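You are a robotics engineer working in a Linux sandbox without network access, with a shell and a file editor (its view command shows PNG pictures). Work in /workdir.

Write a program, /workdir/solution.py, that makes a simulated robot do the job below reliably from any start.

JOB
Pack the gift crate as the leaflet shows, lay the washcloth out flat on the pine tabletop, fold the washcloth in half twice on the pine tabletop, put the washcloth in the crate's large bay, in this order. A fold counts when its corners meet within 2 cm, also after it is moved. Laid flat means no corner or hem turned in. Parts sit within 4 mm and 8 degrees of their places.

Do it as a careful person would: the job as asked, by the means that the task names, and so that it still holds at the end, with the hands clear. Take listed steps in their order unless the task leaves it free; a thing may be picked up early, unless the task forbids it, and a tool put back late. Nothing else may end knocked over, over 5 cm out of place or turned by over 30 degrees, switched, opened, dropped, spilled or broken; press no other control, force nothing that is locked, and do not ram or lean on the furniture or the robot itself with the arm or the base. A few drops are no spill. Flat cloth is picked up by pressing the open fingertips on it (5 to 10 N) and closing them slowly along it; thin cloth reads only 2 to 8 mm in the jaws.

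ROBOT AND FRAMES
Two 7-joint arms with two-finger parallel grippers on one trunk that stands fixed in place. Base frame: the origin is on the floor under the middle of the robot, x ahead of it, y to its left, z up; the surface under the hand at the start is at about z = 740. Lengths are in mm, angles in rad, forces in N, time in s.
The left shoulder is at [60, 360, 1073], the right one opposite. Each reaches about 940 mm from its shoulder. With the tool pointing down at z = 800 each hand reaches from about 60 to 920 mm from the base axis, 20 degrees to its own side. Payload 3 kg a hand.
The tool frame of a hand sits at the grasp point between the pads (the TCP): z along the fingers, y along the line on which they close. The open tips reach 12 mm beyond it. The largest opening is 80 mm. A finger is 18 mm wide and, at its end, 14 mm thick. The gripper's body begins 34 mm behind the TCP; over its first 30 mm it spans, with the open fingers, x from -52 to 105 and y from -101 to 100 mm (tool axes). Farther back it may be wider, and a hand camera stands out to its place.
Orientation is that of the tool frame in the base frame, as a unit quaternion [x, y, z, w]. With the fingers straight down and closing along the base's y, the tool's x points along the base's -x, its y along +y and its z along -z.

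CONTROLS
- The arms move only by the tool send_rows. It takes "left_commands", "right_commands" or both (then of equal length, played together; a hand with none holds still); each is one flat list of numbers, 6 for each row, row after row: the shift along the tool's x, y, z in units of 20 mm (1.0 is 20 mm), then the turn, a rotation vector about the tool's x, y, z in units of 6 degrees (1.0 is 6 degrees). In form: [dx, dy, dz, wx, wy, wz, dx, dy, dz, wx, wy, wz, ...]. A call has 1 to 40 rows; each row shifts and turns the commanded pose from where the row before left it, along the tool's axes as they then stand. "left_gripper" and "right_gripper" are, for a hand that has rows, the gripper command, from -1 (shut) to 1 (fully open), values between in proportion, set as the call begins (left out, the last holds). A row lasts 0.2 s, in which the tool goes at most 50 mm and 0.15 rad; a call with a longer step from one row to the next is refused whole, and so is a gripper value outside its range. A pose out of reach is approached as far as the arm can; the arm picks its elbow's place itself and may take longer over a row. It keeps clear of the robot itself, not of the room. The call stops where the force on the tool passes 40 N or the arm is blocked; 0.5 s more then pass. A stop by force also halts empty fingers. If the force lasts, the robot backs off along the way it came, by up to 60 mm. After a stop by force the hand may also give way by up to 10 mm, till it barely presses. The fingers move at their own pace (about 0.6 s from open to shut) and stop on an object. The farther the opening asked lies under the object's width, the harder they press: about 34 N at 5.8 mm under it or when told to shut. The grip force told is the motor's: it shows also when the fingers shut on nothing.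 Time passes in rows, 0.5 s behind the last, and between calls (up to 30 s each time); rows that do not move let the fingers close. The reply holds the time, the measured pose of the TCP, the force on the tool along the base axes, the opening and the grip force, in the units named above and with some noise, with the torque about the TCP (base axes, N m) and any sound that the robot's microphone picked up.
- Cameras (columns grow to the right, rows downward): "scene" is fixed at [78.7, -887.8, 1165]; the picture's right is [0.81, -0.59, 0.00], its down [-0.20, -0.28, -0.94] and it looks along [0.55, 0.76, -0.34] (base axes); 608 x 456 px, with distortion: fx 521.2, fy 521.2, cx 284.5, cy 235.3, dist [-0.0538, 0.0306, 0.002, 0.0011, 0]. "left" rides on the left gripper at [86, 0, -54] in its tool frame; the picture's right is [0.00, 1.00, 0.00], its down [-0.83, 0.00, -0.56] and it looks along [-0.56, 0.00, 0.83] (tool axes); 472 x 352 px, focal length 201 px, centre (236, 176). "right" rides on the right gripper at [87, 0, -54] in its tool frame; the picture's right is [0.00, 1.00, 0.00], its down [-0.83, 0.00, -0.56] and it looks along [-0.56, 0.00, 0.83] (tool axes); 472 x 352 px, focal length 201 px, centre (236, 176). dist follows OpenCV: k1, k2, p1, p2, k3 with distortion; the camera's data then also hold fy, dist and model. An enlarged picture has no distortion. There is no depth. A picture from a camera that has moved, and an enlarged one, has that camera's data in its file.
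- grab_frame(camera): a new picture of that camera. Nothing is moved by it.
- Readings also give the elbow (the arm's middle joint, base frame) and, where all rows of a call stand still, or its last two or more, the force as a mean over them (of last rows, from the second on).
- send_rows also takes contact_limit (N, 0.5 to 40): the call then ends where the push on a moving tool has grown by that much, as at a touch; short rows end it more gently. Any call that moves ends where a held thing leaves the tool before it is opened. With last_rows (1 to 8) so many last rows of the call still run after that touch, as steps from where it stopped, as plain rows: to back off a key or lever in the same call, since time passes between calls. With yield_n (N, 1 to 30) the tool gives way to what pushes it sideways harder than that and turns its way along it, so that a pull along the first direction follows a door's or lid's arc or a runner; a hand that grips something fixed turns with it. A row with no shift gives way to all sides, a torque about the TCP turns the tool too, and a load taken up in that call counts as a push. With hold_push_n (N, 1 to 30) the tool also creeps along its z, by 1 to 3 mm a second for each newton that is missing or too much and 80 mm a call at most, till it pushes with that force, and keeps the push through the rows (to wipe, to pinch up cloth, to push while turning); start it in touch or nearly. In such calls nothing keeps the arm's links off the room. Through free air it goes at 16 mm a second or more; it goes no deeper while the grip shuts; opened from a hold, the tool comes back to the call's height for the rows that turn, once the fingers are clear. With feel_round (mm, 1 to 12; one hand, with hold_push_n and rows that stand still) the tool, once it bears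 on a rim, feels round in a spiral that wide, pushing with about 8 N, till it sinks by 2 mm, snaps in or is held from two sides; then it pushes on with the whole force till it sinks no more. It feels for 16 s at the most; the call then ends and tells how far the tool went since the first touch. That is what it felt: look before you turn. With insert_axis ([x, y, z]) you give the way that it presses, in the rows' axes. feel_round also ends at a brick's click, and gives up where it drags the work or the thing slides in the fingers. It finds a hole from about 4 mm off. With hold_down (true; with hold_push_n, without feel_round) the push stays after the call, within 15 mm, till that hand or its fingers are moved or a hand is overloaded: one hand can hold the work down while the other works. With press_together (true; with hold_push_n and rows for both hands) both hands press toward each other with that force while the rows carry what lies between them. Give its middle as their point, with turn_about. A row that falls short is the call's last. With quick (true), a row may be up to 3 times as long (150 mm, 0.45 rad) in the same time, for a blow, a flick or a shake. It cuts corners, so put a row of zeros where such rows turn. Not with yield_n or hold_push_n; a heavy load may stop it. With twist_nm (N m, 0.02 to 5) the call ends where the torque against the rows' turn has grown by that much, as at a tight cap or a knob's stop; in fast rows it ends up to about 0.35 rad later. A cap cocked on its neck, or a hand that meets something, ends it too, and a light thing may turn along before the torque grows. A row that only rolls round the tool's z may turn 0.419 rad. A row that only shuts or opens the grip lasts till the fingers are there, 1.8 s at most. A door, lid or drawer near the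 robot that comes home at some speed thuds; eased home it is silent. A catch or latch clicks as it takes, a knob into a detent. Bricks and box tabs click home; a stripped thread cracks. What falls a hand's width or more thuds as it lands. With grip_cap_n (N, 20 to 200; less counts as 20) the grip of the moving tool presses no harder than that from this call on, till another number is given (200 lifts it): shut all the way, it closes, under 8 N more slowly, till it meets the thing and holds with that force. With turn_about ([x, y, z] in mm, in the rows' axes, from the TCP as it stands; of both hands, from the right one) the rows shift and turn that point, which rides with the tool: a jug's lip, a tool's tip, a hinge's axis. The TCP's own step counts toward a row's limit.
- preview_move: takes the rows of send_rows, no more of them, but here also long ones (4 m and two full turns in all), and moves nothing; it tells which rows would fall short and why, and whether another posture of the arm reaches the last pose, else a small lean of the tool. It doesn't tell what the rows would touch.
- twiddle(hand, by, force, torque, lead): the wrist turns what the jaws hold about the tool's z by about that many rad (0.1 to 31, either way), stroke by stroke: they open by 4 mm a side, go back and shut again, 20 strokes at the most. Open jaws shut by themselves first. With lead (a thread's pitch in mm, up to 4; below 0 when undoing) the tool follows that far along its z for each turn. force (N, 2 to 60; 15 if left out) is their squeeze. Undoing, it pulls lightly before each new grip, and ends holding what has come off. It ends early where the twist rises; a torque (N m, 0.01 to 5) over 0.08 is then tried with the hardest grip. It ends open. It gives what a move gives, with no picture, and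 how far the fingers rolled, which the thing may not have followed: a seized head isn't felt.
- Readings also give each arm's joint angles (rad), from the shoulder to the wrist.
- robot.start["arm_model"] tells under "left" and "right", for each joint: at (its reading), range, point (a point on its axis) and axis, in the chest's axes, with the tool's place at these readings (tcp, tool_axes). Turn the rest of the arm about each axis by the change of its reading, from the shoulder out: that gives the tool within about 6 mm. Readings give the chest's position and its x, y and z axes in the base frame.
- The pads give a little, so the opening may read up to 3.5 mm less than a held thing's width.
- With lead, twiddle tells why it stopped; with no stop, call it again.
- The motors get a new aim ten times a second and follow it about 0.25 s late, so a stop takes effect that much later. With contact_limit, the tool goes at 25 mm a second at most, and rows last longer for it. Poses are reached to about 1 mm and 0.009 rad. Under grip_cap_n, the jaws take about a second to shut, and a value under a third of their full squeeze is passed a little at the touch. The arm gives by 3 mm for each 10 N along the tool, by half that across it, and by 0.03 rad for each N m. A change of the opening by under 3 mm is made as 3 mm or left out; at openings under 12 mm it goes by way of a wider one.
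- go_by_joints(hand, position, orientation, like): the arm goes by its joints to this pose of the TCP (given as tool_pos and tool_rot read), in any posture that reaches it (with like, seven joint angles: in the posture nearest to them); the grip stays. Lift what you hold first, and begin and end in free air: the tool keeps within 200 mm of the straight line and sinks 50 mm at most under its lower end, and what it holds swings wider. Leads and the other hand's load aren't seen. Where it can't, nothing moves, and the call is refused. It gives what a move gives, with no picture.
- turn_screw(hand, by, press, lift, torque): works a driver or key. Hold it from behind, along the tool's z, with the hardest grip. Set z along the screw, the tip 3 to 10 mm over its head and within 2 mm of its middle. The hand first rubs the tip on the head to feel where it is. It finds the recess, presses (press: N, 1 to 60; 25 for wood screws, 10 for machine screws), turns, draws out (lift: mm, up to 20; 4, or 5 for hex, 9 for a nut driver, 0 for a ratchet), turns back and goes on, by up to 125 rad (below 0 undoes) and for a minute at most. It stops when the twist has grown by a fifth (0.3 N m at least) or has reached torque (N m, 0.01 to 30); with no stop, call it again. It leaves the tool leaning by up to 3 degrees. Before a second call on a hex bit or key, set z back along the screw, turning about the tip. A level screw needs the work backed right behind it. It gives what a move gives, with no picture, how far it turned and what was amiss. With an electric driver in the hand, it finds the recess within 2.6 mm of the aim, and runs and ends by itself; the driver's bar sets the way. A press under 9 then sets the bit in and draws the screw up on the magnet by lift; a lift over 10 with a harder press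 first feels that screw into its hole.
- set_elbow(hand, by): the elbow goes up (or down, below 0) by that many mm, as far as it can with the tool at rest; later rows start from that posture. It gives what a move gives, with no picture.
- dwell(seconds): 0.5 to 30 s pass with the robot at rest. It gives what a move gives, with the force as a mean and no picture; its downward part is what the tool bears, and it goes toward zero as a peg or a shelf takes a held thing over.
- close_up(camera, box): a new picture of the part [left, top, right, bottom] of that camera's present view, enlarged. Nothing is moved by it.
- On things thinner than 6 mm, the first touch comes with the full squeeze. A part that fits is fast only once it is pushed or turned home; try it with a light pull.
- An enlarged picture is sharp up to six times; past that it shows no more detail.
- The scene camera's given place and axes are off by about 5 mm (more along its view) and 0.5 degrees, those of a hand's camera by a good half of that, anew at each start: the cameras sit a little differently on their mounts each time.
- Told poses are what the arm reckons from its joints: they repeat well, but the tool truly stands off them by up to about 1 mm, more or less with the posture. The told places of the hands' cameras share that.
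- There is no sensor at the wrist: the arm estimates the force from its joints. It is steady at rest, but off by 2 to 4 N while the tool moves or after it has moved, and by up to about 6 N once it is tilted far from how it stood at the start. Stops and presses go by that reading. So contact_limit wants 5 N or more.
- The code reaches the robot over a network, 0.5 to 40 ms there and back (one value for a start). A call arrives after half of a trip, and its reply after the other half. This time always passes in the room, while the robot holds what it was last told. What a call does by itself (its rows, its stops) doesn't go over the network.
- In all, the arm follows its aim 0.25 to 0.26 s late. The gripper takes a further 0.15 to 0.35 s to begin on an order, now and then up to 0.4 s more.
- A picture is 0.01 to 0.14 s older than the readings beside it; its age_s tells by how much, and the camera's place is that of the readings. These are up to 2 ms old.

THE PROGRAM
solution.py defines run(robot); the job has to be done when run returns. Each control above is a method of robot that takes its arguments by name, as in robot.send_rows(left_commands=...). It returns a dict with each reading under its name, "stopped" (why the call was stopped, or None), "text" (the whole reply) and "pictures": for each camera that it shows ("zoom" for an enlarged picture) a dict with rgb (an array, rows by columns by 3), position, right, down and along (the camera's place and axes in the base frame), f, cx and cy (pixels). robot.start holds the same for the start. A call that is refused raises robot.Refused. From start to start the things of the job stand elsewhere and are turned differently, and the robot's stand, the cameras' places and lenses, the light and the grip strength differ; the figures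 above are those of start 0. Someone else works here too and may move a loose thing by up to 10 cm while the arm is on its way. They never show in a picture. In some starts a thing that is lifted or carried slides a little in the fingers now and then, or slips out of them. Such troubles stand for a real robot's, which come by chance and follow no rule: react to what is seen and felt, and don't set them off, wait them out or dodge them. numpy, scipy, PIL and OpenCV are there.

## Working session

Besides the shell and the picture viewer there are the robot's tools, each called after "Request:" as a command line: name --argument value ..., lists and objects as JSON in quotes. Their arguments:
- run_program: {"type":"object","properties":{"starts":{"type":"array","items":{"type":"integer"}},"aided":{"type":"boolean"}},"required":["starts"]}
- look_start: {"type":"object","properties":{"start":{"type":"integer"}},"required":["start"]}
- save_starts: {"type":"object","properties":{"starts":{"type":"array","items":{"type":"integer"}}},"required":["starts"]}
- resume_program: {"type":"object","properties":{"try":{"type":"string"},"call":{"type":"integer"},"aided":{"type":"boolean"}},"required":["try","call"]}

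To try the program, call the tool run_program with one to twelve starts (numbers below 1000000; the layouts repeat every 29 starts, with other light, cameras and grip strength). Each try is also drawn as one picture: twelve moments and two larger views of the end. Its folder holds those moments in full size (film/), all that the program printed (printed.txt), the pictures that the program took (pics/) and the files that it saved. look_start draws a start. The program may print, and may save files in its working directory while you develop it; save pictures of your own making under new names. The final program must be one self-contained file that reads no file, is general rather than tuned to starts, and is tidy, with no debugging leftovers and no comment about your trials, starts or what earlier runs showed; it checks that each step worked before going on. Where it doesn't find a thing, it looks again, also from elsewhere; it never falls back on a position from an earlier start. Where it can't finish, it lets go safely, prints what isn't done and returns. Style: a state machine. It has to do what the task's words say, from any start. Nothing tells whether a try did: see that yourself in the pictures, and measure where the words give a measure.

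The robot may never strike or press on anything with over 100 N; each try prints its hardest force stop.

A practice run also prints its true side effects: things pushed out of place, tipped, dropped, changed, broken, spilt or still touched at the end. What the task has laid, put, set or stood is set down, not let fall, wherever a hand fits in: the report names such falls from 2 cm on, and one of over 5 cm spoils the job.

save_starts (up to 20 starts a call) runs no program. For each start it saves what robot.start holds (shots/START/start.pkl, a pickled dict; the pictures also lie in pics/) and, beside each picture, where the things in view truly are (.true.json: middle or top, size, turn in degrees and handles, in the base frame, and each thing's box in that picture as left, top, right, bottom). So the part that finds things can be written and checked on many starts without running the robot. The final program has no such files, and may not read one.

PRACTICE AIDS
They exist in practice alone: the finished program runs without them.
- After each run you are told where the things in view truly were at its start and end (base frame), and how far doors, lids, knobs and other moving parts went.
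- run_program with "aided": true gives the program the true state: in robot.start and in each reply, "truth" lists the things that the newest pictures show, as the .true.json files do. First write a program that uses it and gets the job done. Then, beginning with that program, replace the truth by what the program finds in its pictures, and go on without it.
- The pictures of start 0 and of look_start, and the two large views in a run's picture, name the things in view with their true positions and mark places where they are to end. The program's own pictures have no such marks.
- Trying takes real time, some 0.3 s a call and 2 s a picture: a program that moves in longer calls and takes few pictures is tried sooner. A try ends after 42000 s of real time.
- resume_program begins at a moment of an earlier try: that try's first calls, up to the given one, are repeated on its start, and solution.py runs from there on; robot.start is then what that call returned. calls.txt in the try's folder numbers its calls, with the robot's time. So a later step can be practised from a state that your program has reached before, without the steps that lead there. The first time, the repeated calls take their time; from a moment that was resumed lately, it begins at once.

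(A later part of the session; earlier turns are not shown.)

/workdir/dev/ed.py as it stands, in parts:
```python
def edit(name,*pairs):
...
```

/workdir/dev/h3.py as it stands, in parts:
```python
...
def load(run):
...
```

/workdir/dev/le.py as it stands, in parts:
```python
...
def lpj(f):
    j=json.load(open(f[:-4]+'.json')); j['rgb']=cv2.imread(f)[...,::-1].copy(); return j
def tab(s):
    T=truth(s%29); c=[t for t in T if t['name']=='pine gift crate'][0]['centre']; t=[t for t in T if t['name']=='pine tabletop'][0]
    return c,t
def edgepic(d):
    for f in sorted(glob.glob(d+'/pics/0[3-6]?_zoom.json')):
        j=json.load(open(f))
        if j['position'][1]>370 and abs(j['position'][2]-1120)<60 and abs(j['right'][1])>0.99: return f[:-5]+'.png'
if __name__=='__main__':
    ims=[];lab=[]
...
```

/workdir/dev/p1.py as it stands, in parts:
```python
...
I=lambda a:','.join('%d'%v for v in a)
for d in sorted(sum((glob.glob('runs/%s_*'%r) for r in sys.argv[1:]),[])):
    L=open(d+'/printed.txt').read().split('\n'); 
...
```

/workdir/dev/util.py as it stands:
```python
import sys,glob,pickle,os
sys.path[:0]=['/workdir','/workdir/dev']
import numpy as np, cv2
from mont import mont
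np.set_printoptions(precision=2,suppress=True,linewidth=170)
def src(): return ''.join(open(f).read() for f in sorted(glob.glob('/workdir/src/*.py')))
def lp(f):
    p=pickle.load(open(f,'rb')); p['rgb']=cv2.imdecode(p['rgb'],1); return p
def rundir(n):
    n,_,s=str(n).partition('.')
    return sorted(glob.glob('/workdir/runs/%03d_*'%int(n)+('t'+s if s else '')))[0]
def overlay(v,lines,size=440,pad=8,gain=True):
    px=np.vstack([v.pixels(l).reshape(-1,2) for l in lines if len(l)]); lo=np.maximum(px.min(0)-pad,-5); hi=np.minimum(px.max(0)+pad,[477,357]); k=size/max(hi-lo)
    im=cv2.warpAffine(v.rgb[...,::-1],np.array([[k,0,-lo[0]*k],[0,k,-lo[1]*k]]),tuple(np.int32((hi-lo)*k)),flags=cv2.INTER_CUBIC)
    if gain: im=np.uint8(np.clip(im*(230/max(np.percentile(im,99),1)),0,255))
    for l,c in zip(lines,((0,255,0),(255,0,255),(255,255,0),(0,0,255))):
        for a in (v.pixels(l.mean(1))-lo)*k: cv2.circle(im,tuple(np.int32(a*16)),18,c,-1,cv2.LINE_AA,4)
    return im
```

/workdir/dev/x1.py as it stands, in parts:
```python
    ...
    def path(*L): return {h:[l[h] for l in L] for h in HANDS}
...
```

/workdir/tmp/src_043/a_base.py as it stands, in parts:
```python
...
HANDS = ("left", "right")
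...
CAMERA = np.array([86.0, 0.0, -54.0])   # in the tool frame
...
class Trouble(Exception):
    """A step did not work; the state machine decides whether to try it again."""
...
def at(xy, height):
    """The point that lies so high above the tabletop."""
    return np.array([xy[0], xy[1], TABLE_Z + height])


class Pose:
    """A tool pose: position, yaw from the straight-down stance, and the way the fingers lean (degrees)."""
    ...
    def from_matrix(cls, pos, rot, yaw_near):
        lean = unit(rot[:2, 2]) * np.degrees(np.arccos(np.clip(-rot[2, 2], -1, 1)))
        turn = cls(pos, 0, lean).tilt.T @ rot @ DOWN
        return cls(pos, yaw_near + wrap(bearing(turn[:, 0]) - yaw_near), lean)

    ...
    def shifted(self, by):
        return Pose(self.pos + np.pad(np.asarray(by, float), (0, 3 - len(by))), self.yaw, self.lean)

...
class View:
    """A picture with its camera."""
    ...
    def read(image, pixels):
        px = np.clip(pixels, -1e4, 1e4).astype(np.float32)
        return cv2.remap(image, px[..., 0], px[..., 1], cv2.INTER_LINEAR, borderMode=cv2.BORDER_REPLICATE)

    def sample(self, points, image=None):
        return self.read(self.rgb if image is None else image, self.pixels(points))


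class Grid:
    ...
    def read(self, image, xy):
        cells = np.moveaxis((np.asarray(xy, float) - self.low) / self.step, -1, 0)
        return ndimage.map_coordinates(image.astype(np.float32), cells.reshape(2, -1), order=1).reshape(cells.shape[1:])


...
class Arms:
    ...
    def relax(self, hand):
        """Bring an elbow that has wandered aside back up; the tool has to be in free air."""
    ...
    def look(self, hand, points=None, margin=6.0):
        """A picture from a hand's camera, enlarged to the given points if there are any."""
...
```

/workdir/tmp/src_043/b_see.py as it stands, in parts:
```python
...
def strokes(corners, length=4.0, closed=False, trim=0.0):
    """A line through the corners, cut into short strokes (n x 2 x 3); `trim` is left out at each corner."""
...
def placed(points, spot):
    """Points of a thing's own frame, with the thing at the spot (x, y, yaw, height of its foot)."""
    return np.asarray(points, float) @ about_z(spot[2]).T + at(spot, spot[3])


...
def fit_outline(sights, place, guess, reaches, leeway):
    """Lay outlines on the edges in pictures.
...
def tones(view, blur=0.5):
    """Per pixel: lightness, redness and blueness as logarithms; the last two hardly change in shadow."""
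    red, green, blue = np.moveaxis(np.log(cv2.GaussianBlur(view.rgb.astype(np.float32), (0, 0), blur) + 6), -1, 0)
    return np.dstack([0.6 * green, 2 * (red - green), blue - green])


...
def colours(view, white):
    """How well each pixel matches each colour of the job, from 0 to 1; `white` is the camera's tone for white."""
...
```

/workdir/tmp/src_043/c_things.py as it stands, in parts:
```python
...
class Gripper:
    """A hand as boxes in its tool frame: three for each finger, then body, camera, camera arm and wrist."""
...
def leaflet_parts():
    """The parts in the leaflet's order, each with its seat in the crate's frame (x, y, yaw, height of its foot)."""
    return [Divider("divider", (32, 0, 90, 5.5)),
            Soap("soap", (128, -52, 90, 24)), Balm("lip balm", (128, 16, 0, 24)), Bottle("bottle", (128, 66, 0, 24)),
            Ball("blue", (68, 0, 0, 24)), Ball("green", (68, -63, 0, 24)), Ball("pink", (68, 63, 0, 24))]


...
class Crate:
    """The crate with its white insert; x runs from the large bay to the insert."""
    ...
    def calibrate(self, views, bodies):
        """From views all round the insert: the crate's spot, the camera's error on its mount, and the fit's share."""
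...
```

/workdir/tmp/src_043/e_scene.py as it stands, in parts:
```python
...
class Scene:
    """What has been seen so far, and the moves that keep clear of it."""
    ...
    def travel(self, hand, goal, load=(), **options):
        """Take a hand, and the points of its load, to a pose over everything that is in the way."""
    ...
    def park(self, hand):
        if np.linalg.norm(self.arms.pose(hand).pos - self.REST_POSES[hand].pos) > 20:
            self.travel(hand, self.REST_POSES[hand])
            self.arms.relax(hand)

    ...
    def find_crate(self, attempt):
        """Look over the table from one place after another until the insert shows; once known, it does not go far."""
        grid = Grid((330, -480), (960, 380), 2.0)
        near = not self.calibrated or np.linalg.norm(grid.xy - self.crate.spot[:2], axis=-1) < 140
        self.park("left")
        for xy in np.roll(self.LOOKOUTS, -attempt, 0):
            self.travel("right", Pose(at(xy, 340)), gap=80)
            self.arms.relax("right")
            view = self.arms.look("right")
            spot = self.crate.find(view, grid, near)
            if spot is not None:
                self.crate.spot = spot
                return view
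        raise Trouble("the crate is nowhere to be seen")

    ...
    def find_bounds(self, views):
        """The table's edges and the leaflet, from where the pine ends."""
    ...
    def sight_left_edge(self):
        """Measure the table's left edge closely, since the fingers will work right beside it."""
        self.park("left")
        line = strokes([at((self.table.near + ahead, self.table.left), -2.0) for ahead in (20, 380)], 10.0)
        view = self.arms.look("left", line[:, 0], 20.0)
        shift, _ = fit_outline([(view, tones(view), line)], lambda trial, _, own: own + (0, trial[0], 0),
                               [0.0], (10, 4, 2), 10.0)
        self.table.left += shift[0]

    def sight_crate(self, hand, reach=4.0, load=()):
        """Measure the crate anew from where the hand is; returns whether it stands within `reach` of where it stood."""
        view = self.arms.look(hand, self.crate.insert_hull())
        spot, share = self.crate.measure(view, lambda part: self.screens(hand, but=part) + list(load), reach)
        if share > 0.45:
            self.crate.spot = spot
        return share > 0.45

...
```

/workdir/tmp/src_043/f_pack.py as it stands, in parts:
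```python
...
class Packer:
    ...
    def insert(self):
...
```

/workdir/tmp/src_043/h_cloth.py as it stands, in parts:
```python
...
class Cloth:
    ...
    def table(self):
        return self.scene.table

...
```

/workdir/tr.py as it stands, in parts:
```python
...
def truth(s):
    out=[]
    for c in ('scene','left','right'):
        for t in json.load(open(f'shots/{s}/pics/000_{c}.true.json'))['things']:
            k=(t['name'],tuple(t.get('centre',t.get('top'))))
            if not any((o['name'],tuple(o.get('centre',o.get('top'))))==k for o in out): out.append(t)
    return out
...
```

View /workdir/tmp/a.png

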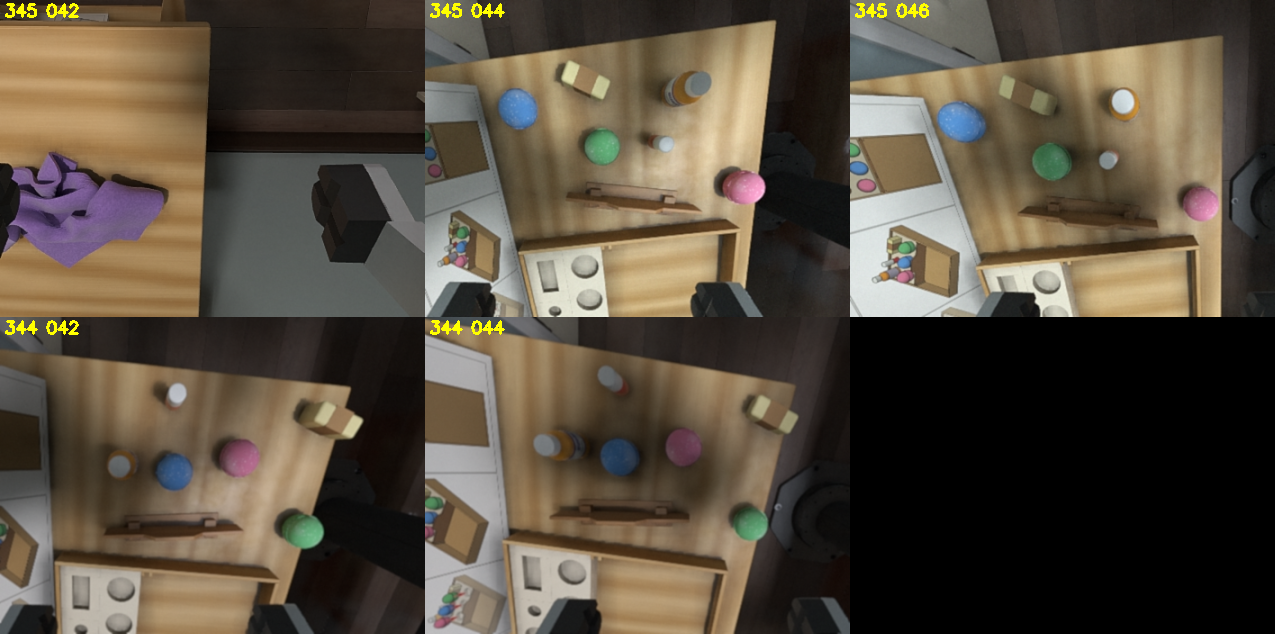

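```bash
cd /workdir && python3 - <<'E'
from tr import truth
for s in (0,26):
    print([(t['name'],t.get('centre'),t.get('top'),t.get('size')) for t in truth(s) if 'crate' in t['name'] or 'table' in t['name']])
for s in range(29):
    T=truth(s); print(s,[(t['name'][:6],t.get('centre',t.get('top')),t.get('yaw')) for t in T if t['name'] in('pine gift crate','pine tabletop')])
E
```

```text
[('crate divider', [552.0, -238.0, 771.0], None, [194.0, 5.0, 52.0]), ('pine tabletop', None, [648.0, -10.0, 740.0], [850.0, 590.0]), ("crate's large bay", None, [492.0, -75.0, 745.0], [194.0, 185.0]), ('pine gift crate', [556.0, -75.0, 760.0], None, [208.0, 328.0, 40.0])]
[('crate divider', [693.0, -230.0, 771.0], None, [194.0, 5.0, 52.0]), ("crate's large bay", None, [642.0, -75.0, 745.0], [194.0, 185.0]), ('pine gift crate', [706.0, -75.0, 760.0], None, [208.0, 328.0, 40.0])]
0 [('pine t', [648.0, -10.0, 740.0], -90.0), ('pine g', [556.0, -75.0, 760.0], -90.0)]
1 [('pine t', [598.0, -60.0, 740.0], -90.0), ('pine g', [506.0, -125.0, 760.0], -90.0)]
2 [('pine t', [748.0, 40.0, 740.0], -90.0), ('pine g', [656.0, -25.0, 760.0], -90.0)]
3 [('pine t', [648.0, -10.0, 740.0], -90.0), ('pine g', [556.0, -75.0, 760.0], -90.0)]
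4 [('pine t', [698.0, -10.0, 740.0], -90.0), ('pine g', [606.0, -75.0, 760.0], -90.0)]
5 [('pine t', [698.0, 90.0, 740.0], -90.0), ('pine g', [606.0, 25.0, 760.0], -90.0)]
6 [('pine t', [698.0, -10.0, 740.0], -90.0), ('pine g', [606.0, -75.0, 760.0], -90.0)]
7 [('pine t', [698.0, 90.0, 740.0], -90.0), ('pine g', [606.0, 25.0, 760.0], -90.0)]
8 [('pine t', [748.0, 40.0, 740.0], -90.0), ('pine g', [656.0, -25.0, 760.0], -90.0)]
9 [('pine t', [748.0, 40.0, 740.0], -90.0), ('pine g', [656.0, -25.0, 760.0], -90.0)]
10 [('pine t', [698.0, 40.0, 740.0], -90.0), ('pine g', [606.0, -25.0, 760.0], -90.0)]
11 [('pine t', [698.0, 40.0, 740.0], -90.0), ('pine g', [606.0, -25.0, 760.0], -90.0)]
12 [('pine t', [648.0, -10.0, 740.0], -90.0), ('pine g', [556.0, -75.0, 760.0], -90.0)]
13 [('pine t', [748.0, -10.0, 740.0], -90.0), ('pine g', [656.0, -75.0, 760.0], -90.0)]
14 [('pine t', [798.0, 40.0, 740.0], -90.0)]
15 [('pine t', [798.0, 140.0, 740.0], -90.0), ('pine g', [706.0, 75.0, 760.0], -90.0)]
16 [('pine t', [698.0, -10.0, 740.0], -90.0), ('pine g', [606.0, -75.0, 760.0], -90.0)]
17 [('pine t', [748.0, 90.0, 740.0], -90.0), ('pine g', [656.0, 25.0, 760.0], -90.0)]
18 [('pine t', [648.0, -10.0, 740.0], -90.0), ('pine g', [556.0, -75.0, 760.0], -90.0)]
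19 [('pine t', [648.0, -60.0, 740.0], -90.0), ('pine g', [556.0, -125.0, 760.0], -90.0)]
20 [('pine t', [748.0, -60.0, 740.0], -90.0), ('pine g', [656.0, -125.0, 760.0], -90.0)]
21 [('pine t', [798.0, 40.0, 740.0], -90.0), ('pine g', [706.0, -25.0, 760.0], -90.0)]
22 [('pine t', [698.0, -10.0, 740.0], -90.0), ('pine g', [606.0, -75.0, 760.0], -90.0)]
23 [('pine t', [748.0, 90.0, 740.0], -90.0), ('pine g', [656.0, 25.0, 760.0], -90.0)]
24 [('pine t', [748.0, -10.0, 740.0], -90.0), ('pine g', [656.0, -75.0, 760.0], -90.0)]
25 [('pine t', [798.0, 140.0, 740.0], -90.0), ('pine g', [706.0, 75.0, 760.0], -90.0)]
26 [('pine g', [706.0, -75.0, 760.0], -90.0)]
27 [('pine t', [648.0, -60.0, 740.0], -90.0), ('pine g', [556.0, -125.0, 760.0], -90.0)]
28 [('pine t', [798.0, -10.0, 740.0], -90.0), ('pine g', [706.0, -75.0, 760.0], -90.0)]
```

```bash
cd /workdir && python3 - <<'E'
import re
s=open('dev/le.py').read()
s=s.replace("""c=[t for t in T if t['name']=='pine gift crate'][0]['centre']; t=[t for t in T if t['name']=='pine tabletop'][0]
    return c,t""","""c=[t['centre'] for t in T if t['name']=='pine gift crate'] or [np.add(t['top'],(-92,-65,0)) for t in T if t['name']=='pine tabletop']
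    return c[0],{}""")
open('dev/le.py','w').write(s)
E
python3 dev/le.py
```

```text
runs/044_start333 041_zoom.png [ 379.9  379.3 1133.1] 470.0 None None
runs/044_start334 040_zoom.png [ 378.7  379.5 1132. ] 570.0 None None
runs/044_start335 042_zoom.png [ 378.   379.6 1133.1] 420.0 None None
runs/044_start336 042_zoom.png [ 379.5  380.  1133.5] 520.0 None None
runs/044_start337 041_zoom.png [ 378.2  378.4 1132.6] 420.0 None None
runs/044_start339 044_zoom.png [ 379.7  379.1 1133.3] 370.0 None None
runs/044_start340 041_zoom.png [ 378.6  379.2 1133.1] 470.0 None None
runs/044_start341 043_zoom.png [ 378.1  379.8 1133.6] 420.0 None None
runs/044_start342 039_zoom.png [ 378.7  380.7 1134. ] 520.0 None None
runs/044_start343 041_zoom.png [ 377.8  378.9 1133.7] 420.0 None None
runs/044_start344 040_zoom.png [ 379.7  378.6 1134.3] 570.0 None None
runs/044_start345 042_zoom.png [ 379.   378.5 1132.2] 420.0 None None
runs/032_start284 042_zoom.png [ 379.   380.8 1131.9] 520.0 None None
```

View /workdir/tmp/a.png

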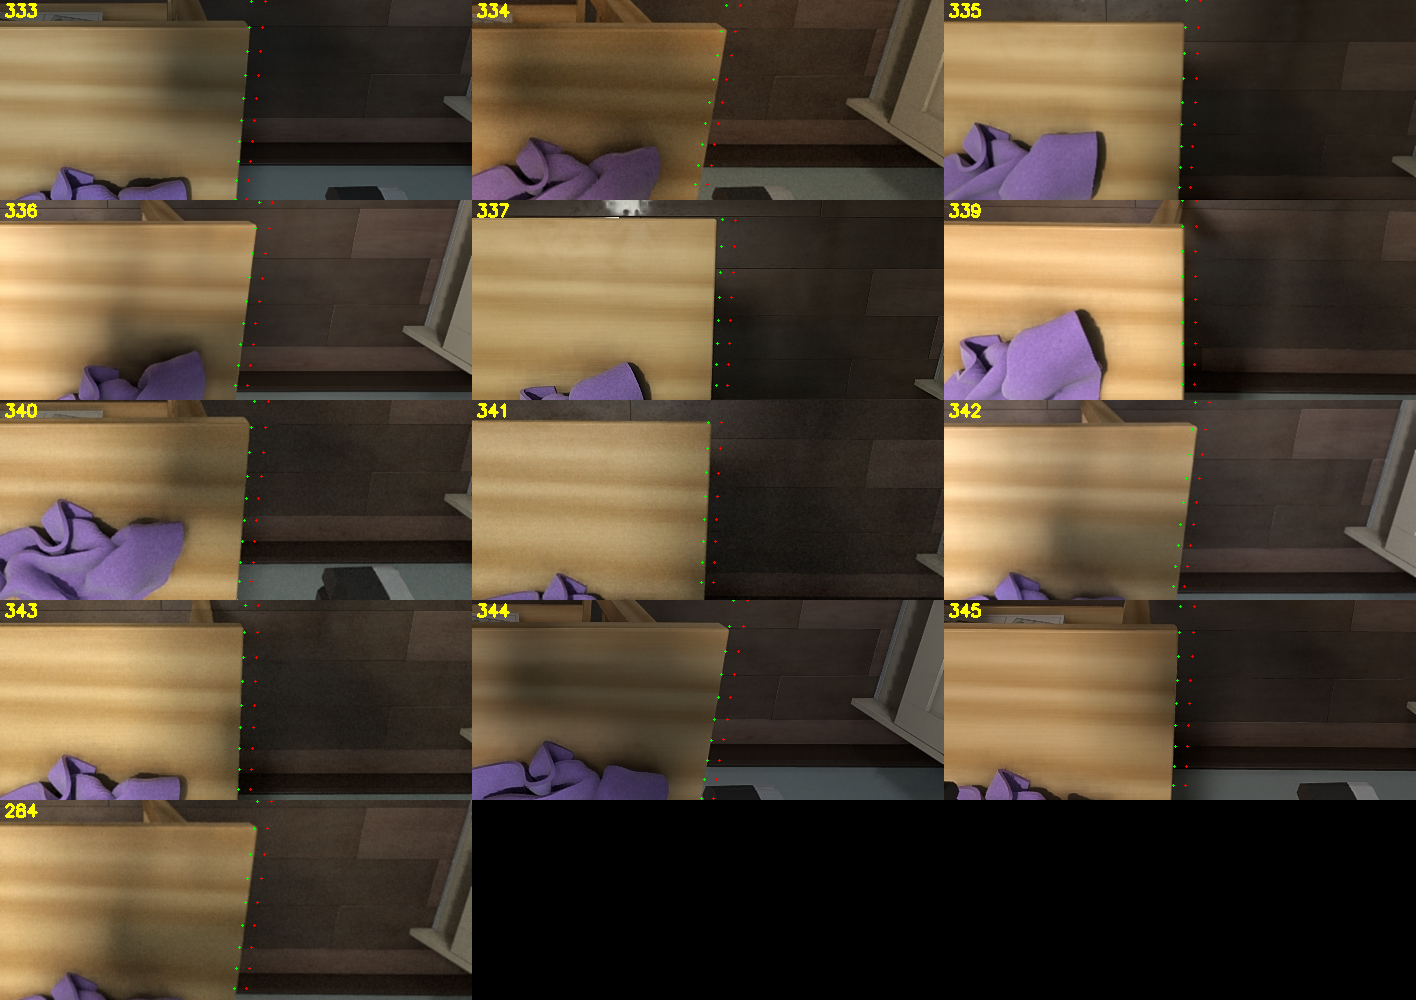

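```bash
cd /workdir && cat > dev/le2.py <<'E'
import sys; sys.path.insert(0,'dev')
from le import *
def pics(d):
    fs=sorted(glob.glob(d+'/pics/0[0-5]?_*.png'))
    return [f for f in fs if not f.split('/')[-1].startswith('000')]
def replay(d):
    s=int(d.split('start')[1]); c,_=tab(s); fs=pics(d); e=edgepic(d); fs=fs[:fs.index(e)+1]
    # order: right.. left, 5 cal, 2 survey, 1 bounds, 5 cal, edge
    P=[lpj(f) for f in fs]; n=len(P)
    calL=P[-6:-1]; bounds=P[-7]; surv=P[-9:-7]; calR=P[-14:-9]; first=P[-16:-14]
    out={}
    for h,ps in (('right',calR),('left',calL)):
        cr=Crate(leaflet_parts()); cr.spot=np.r_[c[:2],0,0]; vs=[View(p) for p in ps]; sc=[]
        for v in vs:
            cam=np.array([[0,1,0],[-.83,0,-.56],[-.56,0,.83]]).T; R=Rotation.from_matrix(v.told_axes@np.linalg.inv(cam)).as_matrix()
            sc.append([Gripper(Pose.from_matrix(v.told_pos-R@CAMERA,R,0),80)])
        spot,mount,share=cr.calibrate(vs,sc)
        seam=placed(strokes([(98,-85,35),(98,85,35)]),spot)
        out[h]=mount,np.median([v.sample(seam,tones(v)).reshape(-1,3) for v in vs],(0,1))*[0,1,1]+[0,-.05,.1],spot,share
    return c,out,first,surv,bounds,P[-1]
def cached(d):
    f='tmp/le_%s.pk'%d.split('/')[-1]
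    if not os.path.exists(f): pickle.dump(replay(d),open(f,'wb'))
    return pickle.load(open(f,'rb'))
class A:
    pass
def run1(d):
    c,cal,first,surv,bounds,ep=cached(d)
    sc=Scene(None); sc.crate.spot=cal['right'][2]; sc.white={h:cal[h][1] for h in HANDS}
    sc.view_of=lambda *a,**k: View(bounds,cal['right'][0]); sc.park=lambda h:None
    sc.find_bounds([View(p) for p in first]+[View(p,cal['right'][0]) for p in surv])
    t=sc.table; o=[t.near-(c[0]-208),t.right-(c[1]-365),t.left-c[1]-495]
    sc.arms=A(); sc.arms.look=lambda *a: View(ep,cal['left'][0])
    sc.sight_left_edge()
    return np.r_[o,t.left-c[1]-495],cal['left'][3],cal['right'][3]
if __name__=='__main__':
    for d in sorted(sum([glob.glob('runs/%s_*'%a) for a in sys.argv[1:]],[])):
        try: print(d,*run1(d),flush=True)
        except Exception as e: print(d,'ERR',repr(e))
E
timeout 550 python3 dev/le2.py 043 044 032
```

```text
runs/032_start274 [-3.01 -1.79  0.21  1.33] 0.9848484848484849 0.9943117178612059
runs/032_start275 [-1.89 -0.66  1.34 -2.24] 0.8932461873638344 0.969264544456641
runs/032_start276 [-3.35 -1.17  0.83 -1.08] 0.9933847850055126 0.9989235737351991
runs/032_start277 [-3.61 -1.46  4.54  0.73] 0.985244040862656 0.9977426636568849
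runs/032_start278 [-6.04 -2.24  7.76  0.95] 0.9750849377123443 0.9689234184239733
runs/032_start279 [-3.14  0.12  8.12  0.89] 0.9866666666666667 0.9988425925925926
runs/032_start280 [-1.71 -0.38  1.62 -0.48] 0.987736900780379 1.0
runs/032_start281 [-2.38 -0.21  5.79  1.98] 0.9925690021231423 0.9944567627494457
runs/032_start282 [-3.44 -0.81  5.19 -0.84] 0.976998904709748 0.9887640449438202
runs/032_start283 [-3.5  -1.05  4.95  0.86] 0.9855072463768116 0.9812154696132597
runs/032_start284 [-4.08 -1.11  4.89  5.62] 0.9036954087346024 0.8047138047138047
runs/032_start285 [-3.63  0.12  6.12  0.49] 0.9797752808988764 0.9977064220183486
runs/043_start321 [-4.29 -0.45  3.55  1.55] 0.96440489432703 0.9911209766925638
runs/043_start322 [-2.5   0.73  2.73  0.58] 0.9988801791713325 0.9988938053097345
runs/043_start323 [-1.38 -0.65  5.35 -0.4 ] 0.9812154696132597 0.9017857142857143
runs/043_start324 [-2.56 -1.5   0.5   0.71] 0.9909194097616345 0.963495575221239
runs/043_start325 [-3.39 -3.02  4.98 -0.06] 0.9341517857142857 0.9965753424657534
runs/043_start326 [-4.26 -0.09  5.91  0.51] 0.9908571428571429 0.9965635738831615
runs/043_start327 [ 0.5  -0.19  3.81 -0.93] 0.9743875278396437 0.9988738738738738
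runs/043_start328 [-5.57 -1.77  4.23 -0.22] 0.9966442953020134 1.0
runs/043_start329 [-4.81  0.34  0.34  1.27] 0.9899103139013453 0.9589509692132269
runs/043_start330 [-4.43 -0.67 -0.67  0.42] 0.9856670341786108 0.9943502824858758
runs/043_start331 [-3.61 -1.45  6.55 -0.13] 0.9810055865921787 0.9988851727982163
runs/043_start332 [-5.41 -1.7   4.3  -0.63] 0.9888268156424581 0.9944629014396457
runs/044_start333 [-2.1   0.33  0.33  1.37] 0.998911860718172 0.9955898566703418
runs/044_start334 [-3.41 -0.81  9.19 -0.75] 0.9933628318584071 0.9956850053937433
runs/044_start335 [-5.7  -1.49  2.51 -0.06] 0.9808558558558559 0.996662958843159
runs/044_start336 [-4.61 -2.67  3.33  1.72] 0.841324200913242 0.8388157894736842
runs/044_start337 [-3.43 -3.46 -3.46 -0.95] 0.9910913140311804 0.9900771775082691
runs/044_start339 [-3.38 -0.79 -2.79 -0.29] 0.9882478632478633 0.9934711643090316
runs/044_start340 [ 2.65 -1.04 -1.04  0.44] 0.9945770065075922 0.9967637540453075
runs/044_start341 [-2.19 -1.14  6.86  1.98] 0.8136160714285714 0.9855875831485588
runs/044_start342 [-4.61 -1.03  4.97  1.91] 0.9852607709750567 0.9877094972067039
runs/044_start343 [-6.48 -1.81  0.19  1.94] 0.9791894852135816 0.9966666666666667
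runs/044_start344 [-4.43  0.95  2.95 -1.66] 0.9657836644591612 0.8631921824104235
runs/044_start345 [-5.62 -2.87 11.13 13.25] 0.9989316239316239 0.9932432432432432
```

```bash
cd /workdir && cat > dev/le3.py <<'E'
import sys; sys.path.insert(0,'dev')
from le2 import *
D=sorted(sum([glob.glob('runs/%s_*'%a) for a in ('032','043','044')],[]))
for name,reaches,lee,img in (('old',(10,4,2),10.,tones),('wide',(30,10,4,2),30.,tones),('signed',(30,10,4,2),30.,lambda v:-colours(v,W)['pine'])):
    E=[];S=[]
    for d in D:
        c,cal,first,surv,bounds,ep=cached(d); v=View(ep,cal['left'][0]); W=cal['left'][1]; e=[];s=[]
        im=img(v)
        for off in (-24,-12,0,12,24):
            line=strokes([at((c[0]-208+a,c[1]+495+off),-2.) for a in (20,380)],10.)
            sh,share=fit_outline([(v,im,line)],lambda t,_,own:own+(0,t[0],0),[0.],reaches,lee)
            e.append(sh[0]+off); s.append(share)
        E.append(e);S.append(s)
    E=np.array(E);S=np.array(S)
    print(name,'max',abs(E).max(0),'n>4',(abs(E)>4).sum(0),'share good',np.percentile(S[abs(E)<6],[0,5,50]),'share bad',S[abs(E)>=6].max(initial=0))
for d in D:
    c,cal,*_=cached(d)
    if '284' in d or '336' in d or '341' in d or '275' in d: print(d,[(cal[h][0][:3],np.degrees(cal[h][0][3:]),cal[h][2][:3]-[*c[:2],0]) for h in HANDS])
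E
timeout 550 python3 dev/le3.py; grep -n "def calibrate" -A32 src/c_things.py
```

```text
old max [29.6  15.79  5.64 18.27 26.39] n>4 [36 34  1 29 36] share good [0.72 0.83 1.  ] share bad 0.4444444444444444
wide max [5.64 5.64 5.64 5.64 5.64] n>4 [1 1 1 1 1] share good [0.72 0.83 1.  ] share bad 0.0
signed max [54.54 39.94 30.05 39.45 45.24] n>4 [36 36 36 36 36] share good [0.03 0.04 0.06] share bad 0.2222222222222222
runs/032_start275 [(array([-2.49,  0.79, -1.06]), array([-0.15,  0.02,  0.04]), array([ 0.55, -1.69,  0.04])), (array([ 1.59, -0.03, -1.58]), array([-0.18, -0.26,  0.04]), array([ 0.11,  0.34, -0.05]))]
runs/032_start284 [(array([ 0.38, -3.57, -2.26]), array([-0.68,  0.1 , -0.28]), array([-0.7 ,  0.6 ,  0.19])), (array([-2.29,  1.91, -3.53]), array([-0.58,  0.07,  0.19]), array([-0.08, -0.11, -0.02]))]
runs/044_start336 [(array([ 1.33, -0.14,  5.67]), array([0.02, 0.08, 0.1 ]), array([-0.05,  1.11,  0.13])), (array([-0.13, -2.92, -0.07]), array([0.43, 0.1 , 0.1 ]), array([-0.61,  0.33, -0.06]))]
runs/044_start341 [(array([-1.16, -2.64,  1.72]), array([-0.05, -0.05, -0.39]), array([0.37, 0.68, 0.26])), (array([ 1.48, -1.62, -1.02]), array([ 0.01,  0.02, -0.28]), array([-0.19, -0.14,  0.02]))]
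461:    def calibrate(self, views, bodies):
462-        """From views all round the insert: the crate's spot, the camera's error on its mount, and the fit's share."""
463-        def place(trial, view, own):
464-            view.correct(trial[3:])
465-            return placed(own, np.r_[trial[:3], 0.0])
466-
467-        sights = [self.sight(view, self.spot, own) for view, own in zip(views, bodies)]
468-        found, share = fit_outline(sights, place, np.r_[self.spot[:3], np.zeros(6)], (10, 10, 6, 4, 2, 1.2, 1.2),
469-                                   np.r_[30.0, 30.0, 10.0, [5.0] * 3, [0.01] * 3])
470-        return np.r_[found[:3], 0.0], found[3:], share
```

```bash
cd /workdir && cat > tmp/ed45.py <<'E'
import sys; sys.path.insert(0,'dev')
from ed import edit
edit('e',('''        self.park("left")
        line = strokes([at((self.table.near + ahead, self.table.left), -2.0) for ahead in (20, 380)], 10.0)
        view = self.arms.look("left", line[:, 0], 20.0)
        shift, _ = fit_outline([(view, tones(view), line)], lambda trial, _, own: own + (0, trial[0], 0),
                               [0.0], (10, 4, 2), 10.0)
        self.table.left += shift[0]
''','''        line = strokes([at((self.table.near + ahead, self.table.left), -2.0) for ahead in (20, 380)], 10.0)
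        for aside in ((0, 0), (80, 90), (40, -70)):
            self.travel("left", self.REST_POSES["left"].shifted(aside))
            self.arms.relax("left")
            view = self.arms.look("left", line[:, 0], 20.0)
            shift, share = fit_outline([(view, tones(view), line)], lambda trial, _, own: own + (0, trial[0], 0),
                                       [0.0], (30, 10, 4, 2), 30.0)
            if share > 0.55:
                self.table.left += shift[0]
                return
        self.table = None
        raise Trouble("the table's left edge does not show")
'''))
E
cat dev/ed.py; grep -n "class Table" -A22 src/c_things.py; grep -n "table" src/f_pack.py src/d_plan.py | head -20
```

```text
def edit(name,*pairs):
    import glob
    f=glob.glob(f'/workdir/src/{name}_*.py')[0] if len(name)==1 else name; s=open(f).read()
    for p in pairs:
        if len(p)==2:
            assert s.count(p[0])==1,(name,s.count(p[0]),p[0][:70]); s=s.replace(*p)
        else:
            assert s.count(p[0])==1,(name,s.count(p[0]),p[0][:70]); a=s.index(p[0]); b=s.index(p[1],a+1) if p[1] else len(s); s=s[:a]+p[2]+s[b:]
    open(f,'w').write(s)
19:class Table:
20-    """The tabletop, by its near, right and left edges."""
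21-
22-    def __init__(self, near, right, left):
23-        self.near, self.right, self.left = near, right, left
24-
25-    def distance(self, points):
26-        return points[..., 2] - TABLE_Z
27-
28-    def holds(self, xy):
29-        return (xy[..., 0] > self.near) & (xy[..., 1] > self.right) & (xy[..., 1] < self.left)
30-
31-
32-class Leaflet:
33-    """The sheet that leans back behind the crate."""
34-    SLANT, HEIGHT = 0.506, 265.0
35-
36-    def __init__(self, foot, left_end):
37-        self.foot, self.left_end = foot, left_end
38-
39-    def distance(self, points):
40-        height = points[..., 2] - TABLE_Z
41-        before = (self.foot + self.SLANT * height - points[..., 0]) / np.hypot(1, self.SLANT)
src/f_pack.py:63:                  key=lambda way: clearance(hull + way, walls).min() - 99 * (~scene.table.holds(hull + 2 * way)).any())
```

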